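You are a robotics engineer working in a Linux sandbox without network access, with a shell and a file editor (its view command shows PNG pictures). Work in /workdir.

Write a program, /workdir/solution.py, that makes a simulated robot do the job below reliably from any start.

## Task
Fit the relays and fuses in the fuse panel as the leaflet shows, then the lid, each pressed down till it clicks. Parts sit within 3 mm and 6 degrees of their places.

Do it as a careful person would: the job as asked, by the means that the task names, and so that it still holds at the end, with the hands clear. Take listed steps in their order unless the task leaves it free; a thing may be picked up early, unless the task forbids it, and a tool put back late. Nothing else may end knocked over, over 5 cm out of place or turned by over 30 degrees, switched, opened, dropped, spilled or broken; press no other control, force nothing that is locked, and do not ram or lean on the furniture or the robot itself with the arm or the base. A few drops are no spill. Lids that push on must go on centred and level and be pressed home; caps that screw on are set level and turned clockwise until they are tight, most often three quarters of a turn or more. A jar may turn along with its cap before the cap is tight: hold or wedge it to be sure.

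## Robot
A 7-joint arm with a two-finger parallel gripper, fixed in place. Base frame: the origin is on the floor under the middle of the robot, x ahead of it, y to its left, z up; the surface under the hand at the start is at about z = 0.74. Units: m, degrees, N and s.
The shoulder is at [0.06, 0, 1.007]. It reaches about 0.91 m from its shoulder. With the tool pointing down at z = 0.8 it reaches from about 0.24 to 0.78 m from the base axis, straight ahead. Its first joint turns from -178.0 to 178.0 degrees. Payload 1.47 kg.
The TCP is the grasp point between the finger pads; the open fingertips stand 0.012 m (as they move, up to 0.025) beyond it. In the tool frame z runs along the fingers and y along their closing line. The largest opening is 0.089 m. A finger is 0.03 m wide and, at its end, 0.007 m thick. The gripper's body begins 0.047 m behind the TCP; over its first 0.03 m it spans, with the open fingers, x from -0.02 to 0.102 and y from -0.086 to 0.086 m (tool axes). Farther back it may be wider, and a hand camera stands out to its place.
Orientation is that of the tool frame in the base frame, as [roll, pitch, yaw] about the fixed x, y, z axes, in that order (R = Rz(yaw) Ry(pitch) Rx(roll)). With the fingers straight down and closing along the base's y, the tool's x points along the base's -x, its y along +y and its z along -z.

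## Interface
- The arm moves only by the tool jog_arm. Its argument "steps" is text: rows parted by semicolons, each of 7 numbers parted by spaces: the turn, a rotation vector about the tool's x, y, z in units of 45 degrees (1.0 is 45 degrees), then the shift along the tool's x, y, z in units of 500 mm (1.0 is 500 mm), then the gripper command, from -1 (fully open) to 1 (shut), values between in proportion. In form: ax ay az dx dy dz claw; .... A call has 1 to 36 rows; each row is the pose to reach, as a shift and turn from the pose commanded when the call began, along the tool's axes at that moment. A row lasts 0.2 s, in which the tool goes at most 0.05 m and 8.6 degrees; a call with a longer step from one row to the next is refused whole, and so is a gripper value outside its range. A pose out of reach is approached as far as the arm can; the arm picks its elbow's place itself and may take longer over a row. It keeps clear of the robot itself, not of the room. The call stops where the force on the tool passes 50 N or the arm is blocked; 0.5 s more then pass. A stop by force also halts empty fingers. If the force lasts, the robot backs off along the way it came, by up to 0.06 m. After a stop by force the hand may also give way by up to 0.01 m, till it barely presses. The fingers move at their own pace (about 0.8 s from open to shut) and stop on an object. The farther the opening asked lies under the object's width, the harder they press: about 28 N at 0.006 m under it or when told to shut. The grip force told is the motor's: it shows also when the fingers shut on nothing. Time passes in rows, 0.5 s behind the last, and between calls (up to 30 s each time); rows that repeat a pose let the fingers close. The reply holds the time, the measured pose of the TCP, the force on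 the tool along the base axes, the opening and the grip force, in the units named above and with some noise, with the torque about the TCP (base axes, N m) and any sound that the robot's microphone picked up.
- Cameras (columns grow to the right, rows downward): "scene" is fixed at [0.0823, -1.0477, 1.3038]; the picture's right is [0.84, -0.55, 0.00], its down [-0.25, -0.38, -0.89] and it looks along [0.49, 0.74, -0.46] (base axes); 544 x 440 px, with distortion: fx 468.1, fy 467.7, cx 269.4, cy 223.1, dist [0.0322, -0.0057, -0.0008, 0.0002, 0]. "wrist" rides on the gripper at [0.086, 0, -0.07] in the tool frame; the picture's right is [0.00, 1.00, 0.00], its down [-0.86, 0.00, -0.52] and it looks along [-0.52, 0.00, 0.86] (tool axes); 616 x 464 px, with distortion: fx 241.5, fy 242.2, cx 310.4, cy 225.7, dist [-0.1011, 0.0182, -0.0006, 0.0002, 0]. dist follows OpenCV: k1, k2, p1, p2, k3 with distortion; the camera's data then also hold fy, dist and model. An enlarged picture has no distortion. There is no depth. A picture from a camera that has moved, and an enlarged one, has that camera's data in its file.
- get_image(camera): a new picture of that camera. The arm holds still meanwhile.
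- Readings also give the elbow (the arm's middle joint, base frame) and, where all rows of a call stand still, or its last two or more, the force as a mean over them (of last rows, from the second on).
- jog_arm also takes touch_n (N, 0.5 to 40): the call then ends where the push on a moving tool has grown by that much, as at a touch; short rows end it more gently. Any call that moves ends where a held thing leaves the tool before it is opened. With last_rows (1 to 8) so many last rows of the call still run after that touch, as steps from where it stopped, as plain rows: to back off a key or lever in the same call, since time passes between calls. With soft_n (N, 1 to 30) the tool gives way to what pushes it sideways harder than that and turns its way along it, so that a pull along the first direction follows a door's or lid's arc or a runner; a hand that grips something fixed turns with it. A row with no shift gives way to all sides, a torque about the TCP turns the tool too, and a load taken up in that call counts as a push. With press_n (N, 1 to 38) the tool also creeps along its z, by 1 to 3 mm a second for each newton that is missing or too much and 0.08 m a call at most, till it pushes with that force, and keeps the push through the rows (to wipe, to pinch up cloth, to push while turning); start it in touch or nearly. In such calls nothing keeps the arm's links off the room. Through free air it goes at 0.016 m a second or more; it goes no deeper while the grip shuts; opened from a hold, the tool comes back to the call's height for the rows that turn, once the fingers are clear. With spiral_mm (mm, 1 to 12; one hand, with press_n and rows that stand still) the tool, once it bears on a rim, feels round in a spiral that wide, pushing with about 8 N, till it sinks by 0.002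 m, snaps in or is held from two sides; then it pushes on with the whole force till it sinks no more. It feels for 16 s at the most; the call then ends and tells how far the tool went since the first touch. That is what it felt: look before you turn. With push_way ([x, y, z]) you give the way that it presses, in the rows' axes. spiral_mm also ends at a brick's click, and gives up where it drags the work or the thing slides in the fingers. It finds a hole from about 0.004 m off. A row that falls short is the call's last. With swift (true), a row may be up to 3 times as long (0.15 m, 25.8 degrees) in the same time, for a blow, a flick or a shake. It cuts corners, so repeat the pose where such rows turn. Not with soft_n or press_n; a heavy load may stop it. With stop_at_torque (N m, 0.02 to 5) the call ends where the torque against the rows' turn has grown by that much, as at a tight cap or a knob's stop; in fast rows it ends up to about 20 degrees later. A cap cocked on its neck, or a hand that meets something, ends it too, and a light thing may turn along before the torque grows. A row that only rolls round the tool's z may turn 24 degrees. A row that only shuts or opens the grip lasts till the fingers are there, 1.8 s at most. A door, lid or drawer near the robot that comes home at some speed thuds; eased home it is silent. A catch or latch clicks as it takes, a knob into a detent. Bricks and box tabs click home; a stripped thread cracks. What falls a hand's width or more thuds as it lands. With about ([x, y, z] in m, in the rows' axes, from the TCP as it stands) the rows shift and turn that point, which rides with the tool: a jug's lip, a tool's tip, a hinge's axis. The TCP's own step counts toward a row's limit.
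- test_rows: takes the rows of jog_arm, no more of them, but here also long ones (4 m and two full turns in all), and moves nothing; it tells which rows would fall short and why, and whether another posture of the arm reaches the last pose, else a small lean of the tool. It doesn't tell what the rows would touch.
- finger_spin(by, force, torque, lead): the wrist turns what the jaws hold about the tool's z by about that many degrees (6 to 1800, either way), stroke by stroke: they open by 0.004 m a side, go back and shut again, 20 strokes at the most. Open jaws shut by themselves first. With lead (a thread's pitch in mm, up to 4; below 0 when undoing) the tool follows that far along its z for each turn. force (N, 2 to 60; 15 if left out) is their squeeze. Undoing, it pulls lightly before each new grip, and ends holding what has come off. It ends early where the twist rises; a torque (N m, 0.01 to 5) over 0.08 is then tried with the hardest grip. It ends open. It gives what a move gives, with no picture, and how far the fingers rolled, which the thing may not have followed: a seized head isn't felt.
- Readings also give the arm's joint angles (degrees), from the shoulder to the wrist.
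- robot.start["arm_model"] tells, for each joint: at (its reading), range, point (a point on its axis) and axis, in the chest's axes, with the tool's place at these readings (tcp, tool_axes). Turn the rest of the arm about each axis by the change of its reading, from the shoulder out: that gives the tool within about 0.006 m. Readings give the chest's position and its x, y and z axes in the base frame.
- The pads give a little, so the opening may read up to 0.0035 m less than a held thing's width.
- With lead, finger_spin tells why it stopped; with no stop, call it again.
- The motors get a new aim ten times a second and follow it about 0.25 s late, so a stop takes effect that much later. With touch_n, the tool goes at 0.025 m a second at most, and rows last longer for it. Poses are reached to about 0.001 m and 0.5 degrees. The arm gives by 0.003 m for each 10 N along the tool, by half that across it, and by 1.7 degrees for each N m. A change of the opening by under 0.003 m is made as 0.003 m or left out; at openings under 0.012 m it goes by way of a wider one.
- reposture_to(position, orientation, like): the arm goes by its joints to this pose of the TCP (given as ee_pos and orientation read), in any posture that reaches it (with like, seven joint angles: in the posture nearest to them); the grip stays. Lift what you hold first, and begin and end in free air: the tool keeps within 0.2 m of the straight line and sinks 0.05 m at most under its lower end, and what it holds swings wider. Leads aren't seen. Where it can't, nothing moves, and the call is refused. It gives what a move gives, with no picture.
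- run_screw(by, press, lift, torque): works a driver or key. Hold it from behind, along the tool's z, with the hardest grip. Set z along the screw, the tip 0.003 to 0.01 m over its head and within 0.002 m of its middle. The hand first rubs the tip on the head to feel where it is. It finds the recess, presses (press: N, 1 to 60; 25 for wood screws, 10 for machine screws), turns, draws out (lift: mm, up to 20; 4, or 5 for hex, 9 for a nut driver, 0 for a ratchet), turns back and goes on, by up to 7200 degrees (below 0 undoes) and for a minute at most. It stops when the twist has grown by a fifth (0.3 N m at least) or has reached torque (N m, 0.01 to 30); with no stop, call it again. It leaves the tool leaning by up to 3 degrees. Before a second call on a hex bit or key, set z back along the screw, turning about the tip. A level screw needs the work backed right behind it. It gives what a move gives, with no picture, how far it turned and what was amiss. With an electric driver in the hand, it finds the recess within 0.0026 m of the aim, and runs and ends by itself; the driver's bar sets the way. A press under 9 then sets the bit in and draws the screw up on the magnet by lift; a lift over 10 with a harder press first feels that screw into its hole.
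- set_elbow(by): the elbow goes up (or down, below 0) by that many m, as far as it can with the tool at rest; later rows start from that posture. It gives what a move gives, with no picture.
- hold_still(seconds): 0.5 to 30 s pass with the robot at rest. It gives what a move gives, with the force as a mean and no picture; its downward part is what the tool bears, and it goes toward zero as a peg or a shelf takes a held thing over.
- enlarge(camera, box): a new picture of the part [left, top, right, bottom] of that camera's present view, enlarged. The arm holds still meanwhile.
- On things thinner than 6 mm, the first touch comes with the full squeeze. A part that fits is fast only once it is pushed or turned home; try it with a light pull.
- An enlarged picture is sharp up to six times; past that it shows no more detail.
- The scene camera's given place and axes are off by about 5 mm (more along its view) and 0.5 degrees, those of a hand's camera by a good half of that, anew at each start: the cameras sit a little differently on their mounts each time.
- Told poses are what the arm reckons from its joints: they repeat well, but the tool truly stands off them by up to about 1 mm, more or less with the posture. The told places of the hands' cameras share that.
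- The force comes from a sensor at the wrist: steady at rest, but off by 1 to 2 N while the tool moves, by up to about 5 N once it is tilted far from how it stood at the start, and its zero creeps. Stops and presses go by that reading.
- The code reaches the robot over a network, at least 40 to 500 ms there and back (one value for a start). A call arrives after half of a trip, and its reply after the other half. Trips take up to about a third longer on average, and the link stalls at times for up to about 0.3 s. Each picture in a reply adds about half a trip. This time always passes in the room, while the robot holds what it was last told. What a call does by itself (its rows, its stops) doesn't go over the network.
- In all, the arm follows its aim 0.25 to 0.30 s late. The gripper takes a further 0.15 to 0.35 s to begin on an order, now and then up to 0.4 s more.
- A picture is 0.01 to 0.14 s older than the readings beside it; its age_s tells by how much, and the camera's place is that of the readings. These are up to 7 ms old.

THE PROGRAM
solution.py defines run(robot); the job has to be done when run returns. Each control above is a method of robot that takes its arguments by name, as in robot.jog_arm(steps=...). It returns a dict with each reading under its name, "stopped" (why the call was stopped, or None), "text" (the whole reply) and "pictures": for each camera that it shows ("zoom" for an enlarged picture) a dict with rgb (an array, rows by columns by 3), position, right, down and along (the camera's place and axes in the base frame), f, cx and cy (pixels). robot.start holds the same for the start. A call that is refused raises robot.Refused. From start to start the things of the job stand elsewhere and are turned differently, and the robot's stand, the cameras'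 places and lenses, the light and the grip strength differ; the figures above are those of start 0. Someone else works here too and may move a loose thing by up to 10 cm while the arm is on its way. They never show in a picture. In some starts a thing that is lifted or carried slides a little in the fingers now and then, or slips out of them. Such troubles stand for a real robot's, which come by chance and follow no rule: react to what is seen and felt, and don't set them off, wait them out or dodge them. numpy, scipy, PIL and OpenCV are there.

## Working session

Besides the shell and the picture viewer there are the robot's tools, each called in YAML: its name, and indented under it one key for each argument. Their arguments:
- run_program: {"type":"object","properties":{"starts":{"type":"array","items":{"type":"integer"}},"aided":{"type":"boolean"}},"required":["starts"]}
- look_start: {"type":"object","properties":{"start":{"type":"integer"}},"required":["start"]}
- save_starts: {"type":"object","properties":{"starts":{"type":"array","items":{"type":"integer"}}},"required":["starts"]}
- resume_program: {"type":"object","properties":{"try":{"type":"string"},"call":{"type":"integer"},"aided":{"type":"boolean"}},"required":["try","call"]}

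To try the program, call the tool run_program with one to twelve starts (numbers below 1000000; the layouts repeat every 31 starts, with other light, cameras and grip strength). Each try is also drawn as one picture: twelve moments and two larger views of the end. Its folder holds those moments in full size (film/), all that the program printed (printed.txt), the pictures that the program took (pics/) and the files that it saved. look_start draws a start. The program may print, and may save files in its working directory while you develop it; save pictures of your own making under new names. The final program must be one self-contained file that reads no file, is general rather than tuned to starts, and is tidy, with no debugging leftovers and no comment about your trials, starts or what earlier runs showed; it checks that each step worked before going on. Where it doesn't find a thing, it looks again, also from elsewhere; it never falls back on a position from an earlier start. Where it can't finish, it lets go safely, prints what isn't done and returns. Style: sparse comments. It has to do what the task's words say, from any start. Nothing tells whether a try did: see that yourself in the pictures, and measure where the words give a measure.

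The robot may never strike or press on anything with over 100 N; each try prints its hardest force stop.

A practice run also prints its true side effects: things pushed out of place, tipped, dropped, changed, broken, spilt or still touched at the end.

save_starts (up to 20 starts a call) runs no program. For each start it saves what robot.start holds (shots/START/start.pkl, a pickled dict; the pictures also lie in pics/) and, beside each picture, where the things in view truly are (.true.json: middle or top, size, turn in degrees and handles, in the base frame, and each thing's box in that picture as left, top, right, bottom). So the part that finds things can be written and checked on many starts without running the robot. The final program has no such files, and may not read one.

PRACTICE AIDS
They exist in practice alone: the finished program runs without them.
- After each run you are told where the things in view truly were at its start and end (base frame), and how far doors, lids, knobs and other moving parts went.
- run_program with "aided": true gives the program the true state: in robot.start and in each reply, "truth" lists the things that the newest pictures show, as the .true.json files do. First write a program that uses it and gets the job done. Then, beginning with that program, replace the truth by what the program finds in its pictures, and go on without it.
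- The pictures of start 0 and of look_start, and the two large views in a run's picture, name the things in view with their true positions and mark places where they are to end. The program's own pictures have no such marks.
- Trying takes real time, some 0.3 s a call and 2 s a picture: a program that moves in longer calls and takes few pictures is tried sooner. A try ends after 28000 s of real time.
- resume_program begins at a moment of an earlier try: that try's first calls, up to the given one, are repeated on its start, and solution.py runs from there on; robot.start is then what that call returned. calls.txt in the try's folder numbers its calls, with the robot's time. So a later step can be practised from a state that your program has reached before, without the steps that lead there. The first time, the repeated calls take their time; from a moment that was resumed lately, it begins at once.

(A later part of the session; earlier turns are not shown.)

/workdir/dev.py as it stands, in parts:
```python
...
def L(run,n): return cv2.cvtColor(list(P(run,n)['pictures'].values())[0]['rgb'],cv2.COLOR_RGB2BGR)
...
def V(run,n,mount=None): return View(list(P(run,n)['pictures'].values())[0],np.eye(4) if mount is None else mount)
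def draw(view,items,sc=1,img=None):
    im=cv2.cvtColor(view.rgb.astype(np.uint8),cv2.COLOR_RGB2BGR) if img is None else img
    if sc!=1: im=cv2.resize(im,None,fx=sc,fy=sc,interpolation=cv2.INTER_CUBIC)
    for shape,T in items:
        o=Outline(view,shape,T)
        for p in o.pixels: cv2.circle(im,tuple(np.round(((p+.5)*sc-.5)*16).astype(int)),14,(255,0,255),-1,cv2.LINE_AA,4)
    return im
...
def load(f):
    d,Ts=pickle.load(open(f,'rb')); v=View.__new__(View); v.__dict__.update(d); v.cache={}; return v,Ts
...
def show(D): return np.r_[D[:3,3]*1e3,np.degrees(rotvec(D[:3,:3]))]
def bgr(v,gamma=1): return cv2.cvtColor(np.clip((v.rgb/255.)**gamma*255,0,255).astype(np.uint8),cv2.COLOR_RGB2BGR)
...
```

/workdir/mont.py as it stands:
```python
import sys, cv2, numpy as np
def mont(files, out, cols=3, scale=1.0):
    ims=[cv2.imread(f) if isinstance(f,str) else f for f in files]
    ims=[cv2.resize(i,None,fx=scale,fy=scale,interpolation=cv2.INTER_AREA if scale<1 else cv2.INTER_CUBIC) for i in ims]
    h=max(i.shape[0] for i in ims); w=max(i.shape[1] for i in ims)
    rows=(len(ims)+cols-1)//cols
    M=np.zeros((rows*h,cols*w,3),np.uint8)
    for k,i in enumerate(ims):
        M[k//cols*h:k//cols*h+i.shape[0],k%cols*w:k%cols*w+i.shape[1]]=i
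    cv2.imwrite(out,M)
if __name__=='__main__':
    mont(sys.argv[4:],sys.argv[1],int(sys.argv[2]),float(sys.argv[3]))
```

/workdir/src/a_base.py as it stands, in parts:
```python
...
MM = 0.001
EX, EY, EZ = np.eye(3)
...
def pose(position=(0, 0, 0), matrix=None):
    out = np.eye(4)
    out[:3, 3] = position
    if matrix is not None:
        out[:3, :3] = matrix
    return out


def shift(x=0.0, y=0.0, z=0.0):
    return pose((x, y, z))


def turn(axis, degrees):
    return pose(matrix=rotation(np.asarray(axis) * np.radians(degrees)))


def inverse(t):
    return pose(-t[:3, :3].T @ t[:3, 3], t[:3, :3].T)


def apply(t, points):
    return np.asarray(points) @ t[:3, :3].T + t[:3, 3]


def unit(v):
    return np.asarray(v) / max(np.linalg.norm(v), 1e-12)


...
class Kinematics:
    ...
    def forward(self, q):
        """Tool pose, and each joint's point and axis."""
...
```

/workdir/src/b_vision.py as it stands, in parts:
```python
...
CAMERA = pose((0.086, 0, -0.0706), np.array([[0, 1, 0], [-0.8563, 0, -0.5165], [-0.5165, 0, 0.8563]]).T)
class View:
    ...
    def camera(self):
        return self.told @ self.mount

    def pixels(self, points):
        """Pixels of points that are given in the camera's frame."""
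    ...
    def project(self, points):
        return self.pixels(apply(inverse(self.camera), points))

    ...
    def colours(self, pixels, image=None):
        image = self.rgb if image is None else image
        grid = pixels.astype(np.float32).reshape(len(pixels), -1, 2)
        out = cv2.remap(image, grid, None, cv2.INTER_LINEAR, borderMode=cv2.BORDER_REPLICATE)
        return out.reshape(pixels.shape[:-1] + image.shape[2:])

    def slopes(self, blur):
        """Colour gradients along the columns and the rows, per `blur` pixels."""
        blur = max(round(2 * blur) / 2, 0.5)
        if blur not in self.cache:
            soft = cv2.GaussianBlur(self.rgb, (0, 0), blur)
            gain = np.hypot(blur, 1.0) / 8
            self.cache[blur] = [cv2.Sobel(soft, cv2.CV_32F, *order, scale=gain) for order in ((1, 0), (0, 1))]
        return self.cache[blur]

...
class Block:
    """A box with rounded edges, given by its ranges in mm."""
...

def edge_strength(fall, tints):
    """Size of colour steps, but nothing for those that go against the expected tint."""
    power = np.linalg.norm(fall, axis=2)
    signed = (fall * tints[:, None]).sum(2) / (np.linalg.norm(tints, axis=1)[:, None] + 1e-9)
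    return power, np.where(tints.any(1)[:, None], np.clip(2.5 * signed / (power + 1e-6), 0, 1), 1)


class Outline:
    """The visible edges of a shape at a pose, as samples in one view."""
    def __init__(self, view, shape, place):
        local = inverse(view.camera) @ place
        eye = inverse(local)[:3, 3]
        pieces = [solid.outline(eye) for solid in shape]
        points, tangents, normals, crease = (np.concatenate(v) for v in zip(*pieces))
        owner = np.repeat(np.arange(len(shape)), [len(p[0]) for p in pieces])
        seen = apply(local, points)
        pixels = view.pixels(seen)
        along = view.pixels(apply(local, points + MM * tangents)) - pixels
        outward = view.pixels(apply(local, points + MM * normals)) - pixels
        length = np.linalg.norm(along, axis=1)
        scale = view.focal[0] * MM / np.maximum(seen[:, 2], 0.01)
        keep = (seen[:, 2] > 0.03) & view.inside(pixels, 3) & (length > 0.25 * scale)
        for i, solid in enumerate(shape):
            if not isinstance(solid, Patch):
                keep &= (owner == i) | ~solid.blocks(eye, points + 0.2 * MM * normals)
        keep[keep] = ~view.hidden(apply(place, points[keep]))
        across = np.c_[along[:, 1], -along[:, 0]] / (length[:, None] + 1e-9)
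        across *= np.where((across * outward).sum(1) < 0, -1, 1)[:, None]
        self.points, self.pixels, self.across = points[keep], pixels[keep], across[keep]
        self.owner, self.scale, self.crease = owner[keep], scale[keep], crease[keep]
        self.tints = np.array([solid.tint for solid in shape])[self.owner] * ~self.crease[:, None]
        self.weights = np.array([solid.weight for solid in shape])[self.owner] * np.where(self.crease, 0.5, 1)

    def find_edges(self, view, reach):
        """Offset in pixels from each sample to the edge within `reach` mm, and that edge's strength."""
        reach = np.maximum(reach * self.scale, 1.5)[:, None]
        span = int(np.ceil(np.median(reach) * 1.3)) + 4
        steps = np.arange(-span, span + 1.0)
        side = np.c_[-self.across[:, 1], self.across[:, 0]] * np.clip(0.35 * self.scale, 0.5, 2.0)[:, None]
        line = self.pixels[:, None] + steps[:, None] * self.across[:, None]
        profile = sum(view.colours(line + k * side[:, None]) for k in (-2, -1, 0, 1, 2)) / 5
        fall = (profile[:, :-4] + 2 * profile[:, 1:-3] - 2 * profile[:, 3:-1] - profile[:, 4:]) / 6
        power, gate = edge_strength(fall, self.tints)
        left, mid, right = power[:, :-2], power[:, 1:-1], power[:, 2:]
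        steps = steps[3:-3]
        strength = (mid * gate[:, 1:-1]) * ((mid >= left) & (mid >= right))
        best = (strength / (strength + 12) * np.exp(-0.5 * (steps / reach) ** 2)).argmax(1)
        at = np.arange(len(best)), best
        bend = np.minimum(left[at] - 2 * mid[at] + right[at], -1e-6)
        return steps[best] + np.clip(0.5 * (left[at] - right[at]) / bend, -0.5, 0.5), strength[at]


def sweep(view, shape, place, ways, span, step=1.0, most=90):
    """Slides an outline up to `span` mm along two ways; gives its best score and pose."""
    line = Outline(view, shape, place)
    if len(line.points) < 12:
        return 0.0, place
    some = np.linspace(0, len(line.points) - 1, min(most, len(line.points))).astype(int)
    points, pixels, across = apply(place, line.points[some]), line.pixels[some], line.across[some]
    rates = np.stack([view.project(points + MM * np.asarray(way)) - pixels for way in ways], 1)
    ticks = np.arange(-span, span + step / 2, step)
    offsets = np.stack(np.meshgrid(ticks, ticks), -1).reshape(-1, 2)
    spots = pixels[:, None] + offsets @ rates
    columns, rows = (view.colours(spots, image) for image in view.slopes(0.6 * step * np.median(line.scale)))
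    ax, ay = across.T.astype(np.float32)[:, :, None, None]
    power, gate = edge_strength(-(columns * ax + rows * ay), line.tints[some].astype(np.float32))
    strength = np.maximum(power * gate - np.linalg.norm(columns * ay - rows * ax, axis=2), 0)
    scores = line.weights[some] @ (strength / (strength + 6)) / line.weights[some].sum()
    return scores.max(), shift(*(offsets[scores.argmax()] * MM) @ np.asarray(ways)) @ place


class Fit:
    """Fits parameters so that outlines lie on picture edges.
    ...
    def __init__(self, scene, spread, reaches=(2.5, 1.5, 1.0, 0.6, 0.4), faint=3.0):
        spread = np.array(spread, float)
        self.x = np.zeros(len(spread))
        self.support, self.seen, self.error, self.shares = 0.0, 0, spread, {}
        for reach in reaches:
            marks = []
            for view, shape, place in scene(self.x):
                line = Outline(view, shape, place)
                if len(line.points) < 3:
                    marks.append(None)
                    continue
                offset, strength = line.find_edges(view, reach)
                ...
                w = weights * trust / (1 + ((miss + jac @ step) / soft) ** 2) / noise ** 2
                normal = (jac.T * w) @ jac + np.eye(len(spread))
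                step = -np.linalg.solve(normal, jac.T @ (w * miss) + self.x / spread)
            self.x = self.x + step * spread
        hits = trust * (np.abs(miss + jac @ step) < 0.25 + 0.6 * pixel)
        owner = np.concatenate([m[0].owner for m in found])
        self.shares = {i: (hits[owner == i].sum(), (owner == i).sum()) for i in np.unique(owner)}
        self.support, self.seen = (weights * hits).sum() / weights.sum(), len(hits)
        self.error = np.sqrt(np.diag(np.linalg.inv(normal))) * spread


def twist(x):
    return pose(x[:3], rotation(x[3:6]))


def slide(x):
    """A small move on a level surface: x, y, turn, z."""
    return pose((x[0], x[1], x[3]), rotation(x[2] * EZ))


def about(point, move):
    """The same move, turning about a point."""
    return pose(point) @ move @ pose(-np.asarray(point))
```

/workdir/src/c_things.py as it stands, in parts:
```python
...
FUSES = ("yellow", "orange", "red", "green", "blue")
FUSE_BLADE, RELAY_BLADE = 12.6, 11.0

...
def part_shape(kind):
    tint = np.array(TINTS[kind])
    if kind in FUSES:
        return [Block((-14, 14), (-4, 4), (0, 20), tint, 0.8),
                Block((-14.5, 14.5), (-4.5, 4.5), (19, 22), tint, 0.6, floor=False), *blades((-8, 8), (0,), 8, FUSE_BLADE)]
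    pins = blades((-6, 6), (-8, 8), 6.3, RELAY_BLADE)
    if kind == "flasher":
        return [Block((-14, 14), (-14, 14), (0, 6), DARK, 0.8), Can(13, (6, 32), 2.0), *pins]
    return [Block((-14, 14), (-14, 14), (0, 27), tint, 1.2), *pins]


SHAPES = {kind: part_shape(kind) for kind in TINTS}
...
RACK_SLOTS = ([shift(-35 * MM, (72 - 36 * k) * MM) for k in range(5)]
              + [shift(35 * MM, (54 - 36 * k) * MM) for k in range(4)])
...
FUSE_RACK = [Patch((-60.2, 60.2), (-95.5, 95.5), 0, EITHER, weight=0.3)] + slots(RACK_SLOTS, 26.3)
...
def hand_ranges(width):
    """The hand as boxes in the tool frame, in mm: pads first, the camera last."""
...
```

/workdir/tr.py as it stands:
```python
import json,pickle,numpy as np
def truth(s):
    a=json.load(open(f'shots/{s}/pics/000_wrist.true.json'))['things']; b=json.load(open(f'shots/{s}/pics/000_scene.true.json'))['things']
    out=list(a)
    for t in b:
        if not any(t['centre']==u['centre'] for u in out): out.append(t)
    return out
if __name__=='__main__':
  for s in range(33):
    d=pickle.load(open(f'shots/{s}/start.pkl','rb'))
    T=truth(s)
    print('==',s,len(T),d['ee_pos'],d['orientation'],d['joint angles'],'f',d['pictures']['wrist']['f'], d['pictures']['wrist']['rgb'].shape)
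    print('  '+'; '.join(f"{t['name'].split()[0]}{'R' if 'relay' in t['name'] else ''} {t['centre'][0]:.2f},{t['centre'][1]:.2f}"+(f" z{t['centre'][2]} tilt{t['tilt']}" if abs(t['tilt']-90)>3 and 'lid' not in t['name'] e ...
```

View /workdir/v/a.png

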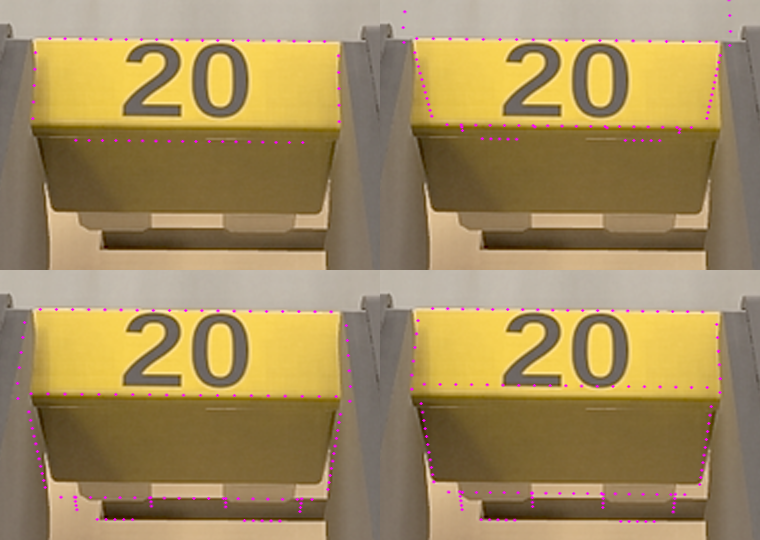

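```bash
cd /workdir; python3 - <<'E'
from tr import truth
for s,names in ((0,('yellow','flasher','purple')),(23,('green',)),(7,('flasher',)),(21,('blue',))):
    seen=set()
    for t in truth(s):
        if any(n in t['name'] for n in names) and (s or t['name'] not in seen): seen.add(t['name']); print(s,t)
E
ls runs/006_start0/*.pkl | xargs -n1 basename | tr '\n' ' '; cat runs/006_start0/solution.py | tail -50
```

```text
0 {'name': 'yellow twenty amp fuse', 'centre': [0.501, -0.2, 0.744], 'size': [0.009, 0.029, 0.034], 'yaw': -100.0, 'tilt': 90, 'foot_top_z': [0.74, 0.749], 'box': [247, 166, 269, 186]}
0 {'name': 'purple relay', 'centre': [0.366, -0.405, 0.754], 'size': [0.028, 0.028, 0.038], 'yaw': -31.0, 'tilt': 90, 'foot_top_z': [0.74, 0.768], 'box': [93, 72, 128, 109]}
0 {'name': 'flasher relay', 'centre': [0.564, -0.617, 0.754], 'size': [0.028, 0.028, 0.043], 'yaw': -115.0, 'tilt': 92, 'foot_top_z': [0.739, 0.769], 'box': [36, 201, 67, 222]}
23 {'name': 'green thirty amp fuse', 'centre': [0.352, 0.221, 0.744], 'size': [0.009, 0.029, 0.034], 'yaw': -123.0, 'tilt': 90, 'foot_top_z': [0.74, 0.749], 'box': [481, 119, 507, 145]}
23 {'name': 'green thirty amp fuse', 'centre': [0.633, 0.188, 0.761], 'size': [0.009, 0.029, 0.034], 'yaw': -180.0, 'tilt': 0, 'foot_top_z': [0.744, 0.778], 'box': [429, 263, 446, 273]}
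7 {'name': 'flasher relay', 'centre': [0.53, -0.37, 0.766], 'size': [0.028, 0.028, 0.043], 'yaw': -90.0, 'tilt': 0, 'foot_top_z': [0.745, 0.788], 'box': [266, 197, 285, 220]}
21 {'name': 'blue sixty amp fuse', 'centre': [0.616, 0.25, 0.746], 'size': [0.009, 0.029, 0.034], 'yaw': 76.0, 'tilt': 72, 'foot_top_z': [0.736, 0.756], 'box': [276, 338, 293, 349]}
fl0.pkl fr0.pkl fr1.pkl fr2.pkl hand0.pkl hand1.pkl hand2.pkl hand3.pkl handw0.pkl handw1.pkl handw2.pkl handw3.pkl handz0.pkl handz1.pkl handz2.pkl handz3.pkl lid0.pkl lid1.pkl lid2.pkl p0.pkl p0a.pkl p0b.pkl p1.pkl p2.pkl p2a.pkl p2b.pkl p3.pkl p4.pkl p4a.pkl p4b.pkl p5.pkl p6.pkl p7.pkl p8.pkl p8a.pkl p8b.pkl p9.pkl pu0.pkl pu1.pkl pu2.pkl rr0.pkl rr1.pkl rr2.pkl w0.pkl w8.pkl wh0.pkl wh1.pkl wh2.pkl ye0.pkl ye1.pkl ye2.pkl         rows=';'.join(' '.join(f'{v:.5f}' for v in [*(rv*min(k,n)/n/45),*(d*min(k,n)/n/.5),s.g]) for k in range(1,n+1+hold))
        s.last=s.r.jog_arm(steps=rows,**kw); return s.last
    def grip(s,w):
        s.g=float(np.clip(1-2*w/0.089,-1,1))
        s.last=s.r.jog_arm(steps=f'0 0 0 0 0 0 {s.g:.4f}'); return s.last
    def jump(s,T):
        qs=s.K.postures(T)
        s.last=s.r.reposture_to(position=[float(x) for x in T[:3,3]],orientation=[float(x) for x in Rotation.from_matrix(T[:3,:3]).as_euler('xyz',degrees=True)],like=[float(x) for x in np.degrees(qs[0])])
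        return qs[0]
    def zoom(s,P,half,name,cam='wrist'):
        if cam=='wrist':
            C=s.T@pose((0.086,0,-0.07),np.array([[0,1,0],[-0.8568,0,-0.5155],[-0.5155,0,0.8568]]).T); f,cx,cy,k1,k2,W,H=241.5,310.4,225.7,-.1011,.0182,616,464
        else:
            p=s.r.start['pictures']['scene']; C=pose(p['position'],np.array([p['right'],p['down'],p['along']]).T); f,cx,cy=p['f'],p['cx'],p['cy']; k1,k2=p['dist'][:2]; H,W=p['rgb'].shape[:2]
        d=apply(inverse(C),P); x,y=d[:2]/d[2]; r2=x*x+y*y; k=1+k1*r2+k2*r2*r2
        u=cx+f*x*k; v=cy+f*y*k; h=max(half/d[2]*f,20)
        box=[int(np.clip(u-h,0,W-20)),int(np.clip(v-h*.75,0,H-20)),int(np.clip(u+h,20,W)),int(np.clip(v+h*.75,20,H))]
        r=s.r.enlarge(camera=cam,box=box); r['box']=box; s.save(name,r); return r
    def pic(s,name,cam='wrist'):
        r=s.r.get_image(camera=cam); s.save(name,r); return r
    def save(s,name,r):
        pickle.dump(r,open(f'{name}.pkl','wb'))
def aim(P,dist,yaw,lean):
    T=tool_down((0,0,0),yaw,lean)
    T[:3,3]=np.array(P)-T[:3,:3]@(np.array([0.086,0,-0.07])+dist*np.array([-0.5155,0,0.8568])); return T
def run(robot):
    x=X(robot)
    P=np.array([0.605,-0.065,0.765])
    k=0
    for yaw,lean,d in [(0,15,.22),(0,-10,.22),(90,0,.2),(90,25,.25),(-90,0,.2),(-90,25,.25),(45,0,.28),(-45,10,.28),(150,0,.22),(-150,0,.22)]:
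        T=aim(P,d,yaw,lean); q=x.jump(T); x.say(); print(np.degrees(q).round(),x.last['joint angles'],gap(T,x.T))
        x.last=robot.hold_still(seconds=0.5); print(gap(T,x.T))
        x.zoom(P,0.14,f'p{k}'); 
        if k in (0,2,4,8):
            x.zoom(P+[0,.06,0],0.07,f'p{k}a'); x.zoom(P-[0,.06,0],0.07,f'p{k}b')
        if k in (0,8): x.pic(f'w{k}')
        k+=1
    for nm,P,h in [('fr',(0.59,0.15,0.75),0.11),('rr',(0.54,-0.40,0.75),0.16),('lid',(0.708,-0.523,0.777),0.16)]:
        for j,(yaw,lean) in enumerate([(0,20),(90,10),(-90,15)] if nm!='lid' else [(-40,35),(-90,45),(10,50)]):
            T=aim(P,0.25 if nm!='lid' else .27,yaw,lean)
            if not x.K.postures(T): print('no',nm,j); continue
            x.jump(T); x.last=robot.hold_still(seconds=0.5); x.zoom(P,h,f'{nm}{j}')
    for nm,P in [('fl',(0.564,-0.617,0.754)),('pu',(0.366,-0.405,0.754)),('wh',(0.424,-0.305,0.754)),('ye',(0.422,-0.079,0.744))]:
        for j,(yaw,lean) in enumerate([(-45,31),(-120,10),(30,10)]):
            T=aim(P,0.2,yaw,lean)
            if not x.K.postures(T): print('no',nm,j); continue
            x.jump(T); x.last=robot.hold_still(seconds=0.5); x.zoom(P,0.045,f'{nm}{j}')
    for j,(yaw,w) in enumerate([(-33,0.089),(57,0.089),(57,0.03),(57,0.0)]):
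        T=tool_down((0.35,-0.55,0.95),yaw); x.jump(T); x.grip(w); x.say()
        x.zoom(T[:3,3]+[0,0,0.09],0.2,f'hand{j}','scene'); x.zoom(T[:3,3]+[0,0,0.02],0.09,f'handz{j}','scene'); x.pic(f'handw{j}')
```

```bash
cd /workdir; cat >> dev.py <<'E'
M0=twist(np.r_[np.array([2.65,2.72,-1.75])*MM,np.radians([-.2,-.03,-.55])])
def crop(v,im,P,half,sc):
    c=((v.project(np.array(P))+.5)*sc).astype(int); h=half
    im=cv2.copyMakeBorder(im,h,h,h,h,cv2.BORDER_CONSTANT); return im[c[1]:c[1]+2*h,c[0]:c[0]+2*h]
E
cat > t2.py <<'E'
from dev import *
S=SHAPES['yellow']
vs=[V('006',f'ye{j}',M0) for j in range(3)]
T=pose((0.4225,-0.079,0.7445))@turn(EZ,-36+270)@turn(EX,90)@shift(0,0,-.0047)
ims=[]
for v in vs:
    s,T1=max((sweep(v,S,about(T[:3,3],turn(EZ,a))@T,[EX,EY],5,.5) for a in (-3,0,3)),key=lambda c:c[0])
    f=Fit(lambda x:[(v,S,about(T1[:3,3],slide(x))@T1)],[.002,.002,.05,.001],reaches=(1,.6,.4,.4)); T2=about(T1[:3,3],slide(f.x))@T1
    print(s,f.support,T2[:3,3]*1e3,f.x*1e3)
    ims.append(crop(v,draw(v,[(S,T2)],sc=2,img=bgr(v,.7)),apply(T2,(0,0,.005)),220,2))
cv2.imwrite('v/a.png',np.hstack(ims))
E
python3 t2.py
```

```text
0.8718218836519454 0.9978925765924721 [424.69 -83.95 746.49] [ -0.12  -0.18 -13.94   1.99]
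0.7896046562165748 0.9548464764955754 [424.47 -83.05 746.37] [-0.33 -0.79 -9.13  1.87]
0.8429858578494721 0.9602968468561094 [424.47 -83.03 746.07] [  0.67   0.24 -15.29   1.57]
```

View /workdir/v/a.png

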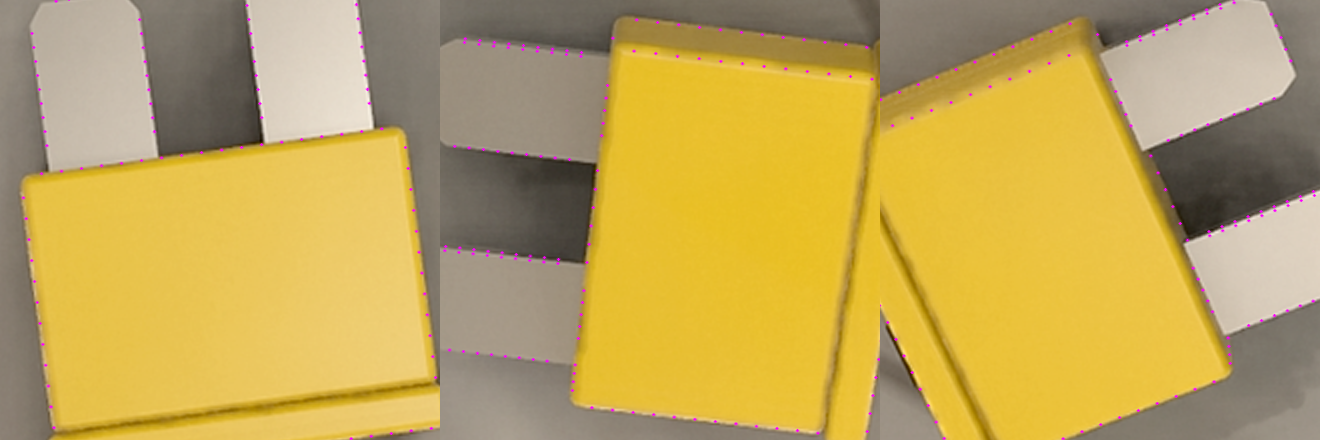

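```bash
cd /workdir; cat > t2.py <<'E'
from dev import *
from scipy.signal import find_peaks
S=SHAPES['yellow']
vs=[V('006',f'ye{j}',M0) for j in range(3)]
T=pose((0.4245,-0.0833,0.7463))@turn(EZ,-36.8+270)@turn(EX,90)
def edges(v,T,a,b,side):
    n=int(np.linalg.norm(np.subtract(b,a))/.05); t=np.linspace(0,1,n)[:,None]; L=(np.array(a)*(1-t)+np.array(b)*t)
    pr=np.mean([v.colours(v.project(apply(T,(L+k*np.array(side))*MM))[:,None])[:,0] for k in np.linspace(-1,1,15)],0)
    g=np.linalg.norm(pr[4:]-pr[:-4],axis=1); i,_=find_peaks(g,height=3,distance=5); ax=np.argmax(np.abs(np.subtract(b,a)))
    return [(round(L[k+2][ax],2),int(g[k])) for k in i]
for v in vs:
    f=Fit(lambda x:[(v,S,about(T[:3,3],slide(x))@T)],[.002,.002,.05,.001],reaches=(1,.6,.4,.4)); T2=about(T[:3,3],slide(f.x))@T
    print('eye',apply(inverse(T2),v.camera[:3,3])*1e3)
    for nm,a,b,s in [('z body',(0,4,-4),(0,4,18),(3,0,0)),('z cap',(0,4.5,17),(0,4.5,30),(8,0,0)),('z blade',(8,.4,-16),(8,.4,-6),(1.5,0,0)),('x body',(-18,4,10),(18,4,10),(0,0,4)),('x cap',(-18,4.5,20.6),(18,4.5,20.6),(0,0,.5)),('x blade',(-15,.4,-7),(15,.4,-7),(0,0,2)),('y top',(0,-7,22),(0,7,22),(12,0,0))]:
        print('  ',nm,[(float(a),b) for a,b in edges(v,T2,a,b,s)])
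E
python3 t2.py
```

```text
eye [  0.1  199.61   8.26]
   z body [(-0.74, 4), (0.01, 106), (0.66, 31)]
   z cap [(17.95, 3), (18.31, 49), (18.61, 60), (18.96, 43), (19.46, 43), (20.46, 3), (21.47, 23), (21.97, 123), (22.27, 38)]
   z blade [(-13.44, 4), (-12.83, 15), (-12.53, 139), (-12.23, 11)]
   x body [(-15.6, 3), (-15.1, 3), (-14.75, 3), (-14.04, 99), (-13.39, 14), (13.44, 37), (14.04, 88)]
   x cap [(-16.95, 3), (-16.3, 3), (-15.15, 3), (-14.45, 83), (-13.99, 25), (13.94, 35), (14.45, 78), (15.25, 3), (15.85, 4)]
   x blade [(-12.75, 4), (-12.3, 11), (-12.05, 104), (-11.74, 9), (-4.23, 14), (-3.93, 141), (-3.63, 11), (2.48, 3), (2.88, 3), (3.23, 3), (3.63, 18), (3.93, 192), (4.23, 14), (11.74, 14), (12.05, 161), (12.35, 14)]
   y top [(1.83, 4), (2.48, 6), (2.73, 8), (3.09, 8), (3.39, 9), (3.69, 9), (4.04, 10), (4.34, 9), (4.59, 9), (4.84, 8), (5.34, 5), (5.65, 4)]
eye [ 68.76 187.66  -0.45]
   z body [(-0.09, 96), (0.61, 24)]
   z cap [(18.51, 35), (19.06, 43), (21.92, 140), (22.22, 44)]
   z blade [(-13.64, 3), (-13.34, 4), (-12.83, 8), (-12.53, 44), (-12.23, 3)]
   x body [(-14.04, 15), (-13.74, 98), (13.34, 19), (13.64, 25), (14.24, 37), (16.2, 51), (17.65, 3)]
   x cap [(-14.34, 105), (-14.04, 39), (13.84, 14), (14.5, 46), (15.3, 3), (15.6, 3), (16.85, 25), (17.15, 14), (17.45, 13)]
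   x blade [(-13.85, 3), (-13.35, 4), (-12.3, 3), (-11.94, 34), (-4.18, 9), (-3.88, 84), (-3.43, 12), (-2.93, 3), (1.33, 3), (1.73, 3), (3.68, 12), (4.03, 102), (4.28, 8), (11.79, 3), (12.1, 52), (12.45, 26), (12.75, 4), (13.15, 5), (14.05, 3)]
   y top [(1.08, 3), (1.58, 4), (1.88, 4), (2.13, 4), (2.78, 9), (3.09, 11), (3.54, 18), (3.79, 19), (4.09, 17), (4.39, 13), (4.74, 10), (5.7, 4), (6.05, 6), (6.4, 4), (6.65, 4)]
eye [-64.89 187.76 -24.78]
   z body [(-3.7, 3), (-2.95, 3), (-1.29, 5), (-0.99, 40), (-0.54, 13), (-0.04, 49), (0.51, 42), (0.86, 6)]
   z cap [(18.31, 38), (18.66, 40), (19.06, 45), (19.31, 42), (19.66, 6), (21.87, 143), (22.17, 55), (22.42, 3)]
   z blade [(-14.09, 3), (-13.44, 4), (-12.88, 15), (-12.63, 174), (-12.33, 16)]
   x body [(-16.05, 53), (-15.45, 8), (-15.2, 7), (-14.9, 5), (-14.24, 19), (-13.64, 15), (13.74, 103)]
   x cap [(-16.0, 11), (-15.55, 15), (-15.15, 14), (-14.5, 16), (-14.09, 17), (14.29, 70)]
   x blade [(-14.7, 3), (-14.1, 3), (-13.6, 3), (-13.15, 3), (-12.85, 3), (-12.45, 11), (-12.1, 134), (-11.79, 10), (-4.33, 16), (-4.03, 171), (-3.73, 13), (-1.68, 4), (0.98, 4), (3.43, 26), (3.88, 187), (4.18, 17), (11.64, 12), (11.94, 147), (12.3, 11)]
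   y top [(-6.5, 10), (2.94, 7), (3.89, 36), (5.04, 14)]
```

```bash
cd /workdir; cat >> dev.py <<'E'
def hits(v,S,T,im,sc):
    o=Outline(v,S,T); off,st=o.find_edges(v,.4)
    for p,d,s,k,n in zip(o.pixels,off,st,o.scale,o.across):
        ok=abs(d)/k<.25+.6/k
        col=(0,255,0) if ok and s>3 else (255,128,0) if s>3 else (0,0,255)
        cv2.circle(im,tuple(np.round(((p+.5)*sc-.5)*16).astype(int)),22,col,-1,cv2.LINE_AA,4)
    return im
def big(v,sc,g=.7): return cv2.resize(bgr(v,g),None,fx=sc,fy=sc,interpolation=cv2.INTER_CUBIC)
E
cat > t2.py <<'E'
from dev import *
S=SHAPES['yellow']; ims=[]
n='0'
v,Ts=load(f'runs/009_start0/hovp{n}.pkl'); tool=v.told@inverse(CAMERA)
v.screens=[(tool, Block(*r, step=50)) for r in hand_ranges(.0304)[:6]]
H=inverse(tool)@Ts[0]; mid=apply(H,(0,0,.015))
for a in (12,):
    s,T=sweep(v,S,tool@about(mid,turn(EY,a))@H,[tool[:3,0],tool[:3,2]],8)
    H1=inverse(tool)@T
    f=Fit(lambda x:[(v,S,tool@about(mid,twist(x))@H1)],[.003,.001,.003,.01,.1,.01],reaches=(1.5,1,.6,.4,.4))
    H2=about(mid,twist(f.x))@H1; print(round(s,2),round(f.support,2),show(H2@shift(z=.015))[:3],show(inverse(H)@H2))
    ims.append(hits(v,S,tool@H2,big(v,4),4)[340:880,860:1620])
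cv2.imwrite('v/a.png',np.hstack(ims))
E
python3 t2.py
```

```text
0.56 0.57 [ 0.74  0.19 27.65] [-0.04 -2.01 -1.77 -5.97  0.13 -0.07]
```

View /workdir/v/a.png

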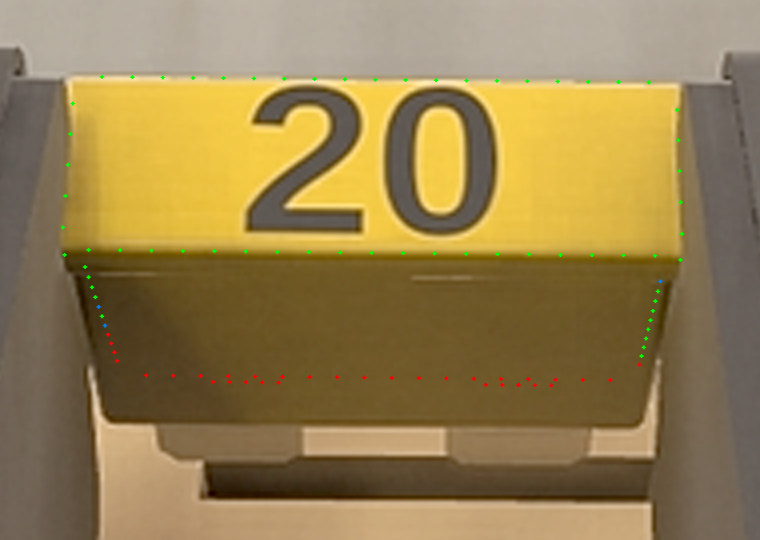

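```bash
cd /workdir; python3 - <<'E'
s=open('src/b_vision.py').read()
s=s.replace('''def edge_strength(fall, tints):
    """Size of colour steps, but nothing for those that go against the expected tint."""
    power = np.linalg.norm(fall, axis=2)
    signed = (fall * tints[:, None]).sum(2) / (np.linalg.norm(tints, axis=1)[:, None] + 1e-9)
    return power, np.where(tints.any(1)[:, None], np.clip(2.5 * signed / (power + 1e-6), 0, 1), 1)
''','''def agreement(fall, colour, tints):
    """How well colour steps go with the expected tint, from 0 to 1."""
    ratio = fall / (colour + 15)
    signed = (ratio * tints[:, None]).sum(2) / (np.linalg.norm(tints, axis=1)[:, None] + 1e-9)
    return np.where(tints.any(1)[:, None], np.clip(5 * signed / (np.linalg.norm(ratio, axis=2) + 1e-6), 0, 1), 1)
''')
s=s.replace('''        power, gate = edge_strength(fall, self.tints)
''','''        power, gate = np.linalg.norm(fall, axis=2), agreement(fall, profile[:, 2:-2], self.tints)
''')
s=s.replace('''        self.weights = np.array([solid.weight for solid in shape])[self.owner] * np.where(self.crease, 0.5, 1)
''','''        self.weights = np.array([solid.weight for solid in shape])[self.owner] * np.where(self.crease, 0.5, 1)
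        self.weights *= np.minimum(length / scale, 1)[keep]
''')
s=s.replace('''        """Colour gradients along the columns and the rows, per `blur` pixels."""''','''        """The blurred picture, and its gradients along the columns and the rows."""''')
s=s.replace('''self.cache[blur] = [cv2.Sobel(soft, cv2.CV_32F, *order, scale=gain) for order in ((1, 0), (0, 1))]''','''self.cache[blur] = soft, *(cv2.Sobel(soft, cv2.CV_32F, *order, scale=gain) for order in ((1, 0), (0, 1)))''')
s=s.replace('''    columns, rows = (view''','''    colour, columns, rows = (view''')
s=s.replace('''    power, gate = edge_strength(-(columns * ax + rows * ay), line.tints[some].astype(np.float32))
    strength = np.maximum(power * gate - np.linalg.norm(columns * ay - rows * ax, axis=2), 0)
    scores = line.weights[some] @ (strength / (strength + 6)) / line.weights[some].sum()
''','''    fall = -(columns * ax + rows * ay)
    strength = np.linalg.norm(fall, axis=2) * agreement(fall, colour, line.tints[some].astype(np.float32))
    strength = np.maximum(strength - np.linalg.norm(columns * ay - rows * ax, axis=2), 0)
    scores = line.weights[some] @ (strength / (strength + 6) - 0.25) * len(line.points) / len(some)
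''')
s=s.replace('''        self.support, self.seen, self.error, self.shares = 0.0, 0, spread, {}''','''        self.support, self.evidence, self.seen, self.error, self.shares = 0.0, 0.0, 0, spread, {}''')
s=s.replace('''        self.error = np.sqrt(''','''        self.evidence = (weights * (hits - 0.4)).sum()
        self.error = np.sqrt(''')
open('src/b_vision.py','w').write(s)
s=open('src/c_things.py').read()
s=s.replace("tint, 0.8),\n                Block((-14.5, 14.5), (-4.5, 4.5), (19, 22), tint, 0.6,","tint, 0.7),\n                Block((-14.5, 14.5), (-4.6, 4.6), (19, 22), tint, 0.3,").replace("12.6, 11.0","12.5, 11.0")
open('src/c_things.py','w').write(s)
E
cat > t2.py <<'E'
from dev import *
S=SHAPES['yellow']; ims=[]
for n in '01':
    v,Ts=load(f'runs/009_start0/hovp{n}.pkl'); tool=v.told@inverse(CAMERA)
    v.screens=[(tool, Block(*r, step=50)) for r in hand_ranges(.0304)[:6]]
    H=inverse(tool)@Ts[0]; mid=apply(H,(0,0,.015))
    ray=unit(apply(tool,mid)-v.camera[:3,3])
    c=[sweep(v,S,tool@about(mid,turn(EY,a))@H,[tool[:3,0],tool[:3,2]],8,.7) for a in range(-21,22,3)]
    print([int(s) for s,_ in c])
    best=[]
    for s,T in sorted(c,key=lambda c:-c[0])[:4]:
        H1=inverse(tool)@T
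        f=Fit(lambda x:[(v,S,tool@about(mid,twist(x))@H1)],[.003,.001,.003,.01,.1,.01],reaches=(1.5,1,.6,.4,.4))
        H2=about(mid,twist(f.x))@H1; print(round(s,2),round(f.support,2),round(f.evidence),show(H2@shift(z=.015))[:3],show(inverse(H)@H2),f.error*1e3); best.append((f.evidence,H2))
    H2=max(best,key=lambda b:b[0])[1]
    _,R=load(f'runs/009_start0/hov{n}.pkl'); R=R[0]
    im=hits(v,S,tool@H2,big(v,3),3)
    v.screens+=[(tool@H2,s) for s in S]
    f=Fit(lambda x:[(v,FUSE_RACK,R@slide(x))],[.002,.002,.01,.001]); print('rack',show(slide(f.x)),f.support,f.seen); R=R@slide(f.x)
    print('rel',show(inverse(R@RACK_SLOTS[0])@tool@H2@shift(z=-.0125)))
    ims.append(im[255:660,645:1215])
cv2.imwrite('v/a.png',np.hstack(ims))
E
python3 t2.py
```

```text
[12, 16, 20, 25, 24, 31, 40, 39, 33, 20, 19, 18, 12, 12, 19]
40.86 0.92 43 [ 0.97  0.03 26.06] [ 0.18  1.39 -0.98  1.86 -0.09 -0.04] [0.51 0.1  0.61 7.   5.67 5.76]
39.68 0.91 42 [ 1.14  0.02 25.86] [ 0.18  1.48 -0.74  1.8  -0.07 -0.04] [0.5  0.1  0.59 7.04 5.64 5.68]
33.03 0.92 43 [ 1.68  0.08 25.21] [ 0.12  1.79  0.02  1.58 -0.06 -0.04] [0.51 0.1  0.58 7.14 5.76 5.66]
31.27 0.92 43 [ 0.31  0.11 26.87] [ 0.1   1.   -1.91  2.14 -0.11 -0.02] [0.49 0.11 0.62 6.99 5.77 5.97]
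rack [ 1.21 -0.67  0.94  0.    0.    0.04] 0.9748395086928241 82
rel [ -3.07   0.76   1.81   0.05   0.67 179.83]
[7, 10, 12, 17, 22, 30, 36, 31, 28, 16, 15, 17, 12, 12, 21]
36.76 0.89 41 [ 0.98  0.05 25.95] [ 0.16  2.13  0.29  2.34 -0.09 -0.02] [0.5  0.1  0.61 7.22 5.89 5.72]
31.91 0.86 38 [ 1.28  0.06 25.58] [ 0.14  2.31  0.71  2.21 -0.06 -0.03] [0.5  0.1  0.59 7.22 5.76 5.65]
30.85 0.9 41 [ 0.3   0.1  26.82] [ 0.12  1.72 -0.69  2.7  -0.14  0.05] [0.49 0.11 0.63 7.27 6.08 5.95]
28.53 0.92 42 [ 1.73  0.08 25.15] [ 0.1   2.25  1.29  1.18 -0.01 -0.01] [0.52 0.11 0.58 7.14 5.14 5.82]
rack [ 0.97 -0.47  0.65  0.    0.    0.14] 0.9878470540198591 77
rel [ -1.48  -1.51   3.52   0.57   2.29 179.72]
```

View /workdir/v/a.png

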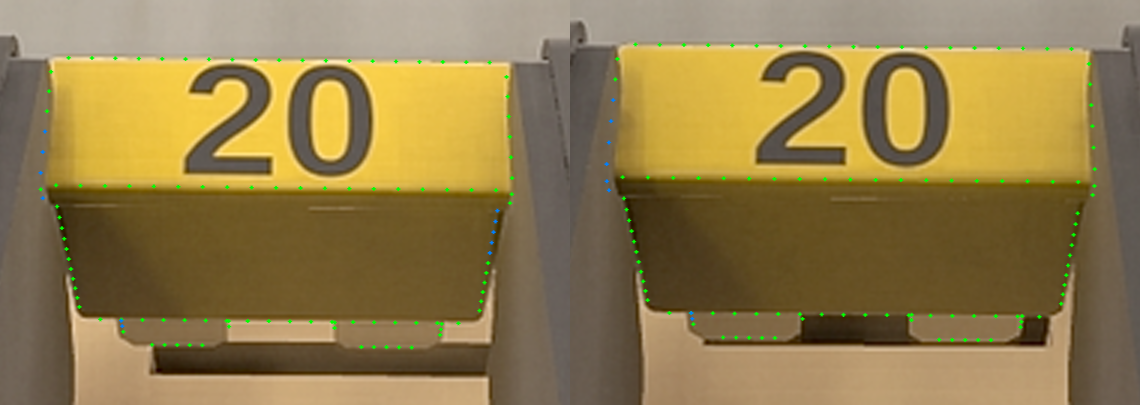

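```bash
cd /workdir
python3 - <<'E'
import pickle,numpy as np
d=pickle.load(open('shots/0/start.pkl','rb')); m=d['arm_model']; print(m['range']); 
from dev import *
K=Kinematics(d); print(K.forward(np.radians([0,20,0,90,0,70,0]))[1], K.forward(np.radians([0,20,0,90,0,70,0]))[0])
print(d['pictures']['scene']['position'])
E
python3 mont.py v/a.png 6 0.42 shots/{1,2,3,5,7,8,10,13,21,22,24,28}/pics/000_scene.png
```

```text
[[-175.0, 175.0], [-116.0, 118.0], [-175.0, 175.0], [-3.0, 181.0], [-175.0, 175.0], [-95.0, 178.0], [-175.0, 175.0]]
[[0.06 0.   1.01]
 [0.06 0.   1.01]
 [0.16 0.   1.28]
 [0.21 0.   1.26]
 [0.56 0.   1.22]
 [0.56 0.   1.22]
 [0.63 0.   1.12]] [[ 1.    0.    0.    0.63]
 [ 0.   -1.    0.    0.  ]
 [ 0.   -0.   -1.    0.97]
 [ 0.    0.    0.    1.  ]]
[ 0.08 -1.05  1.3 ]
```

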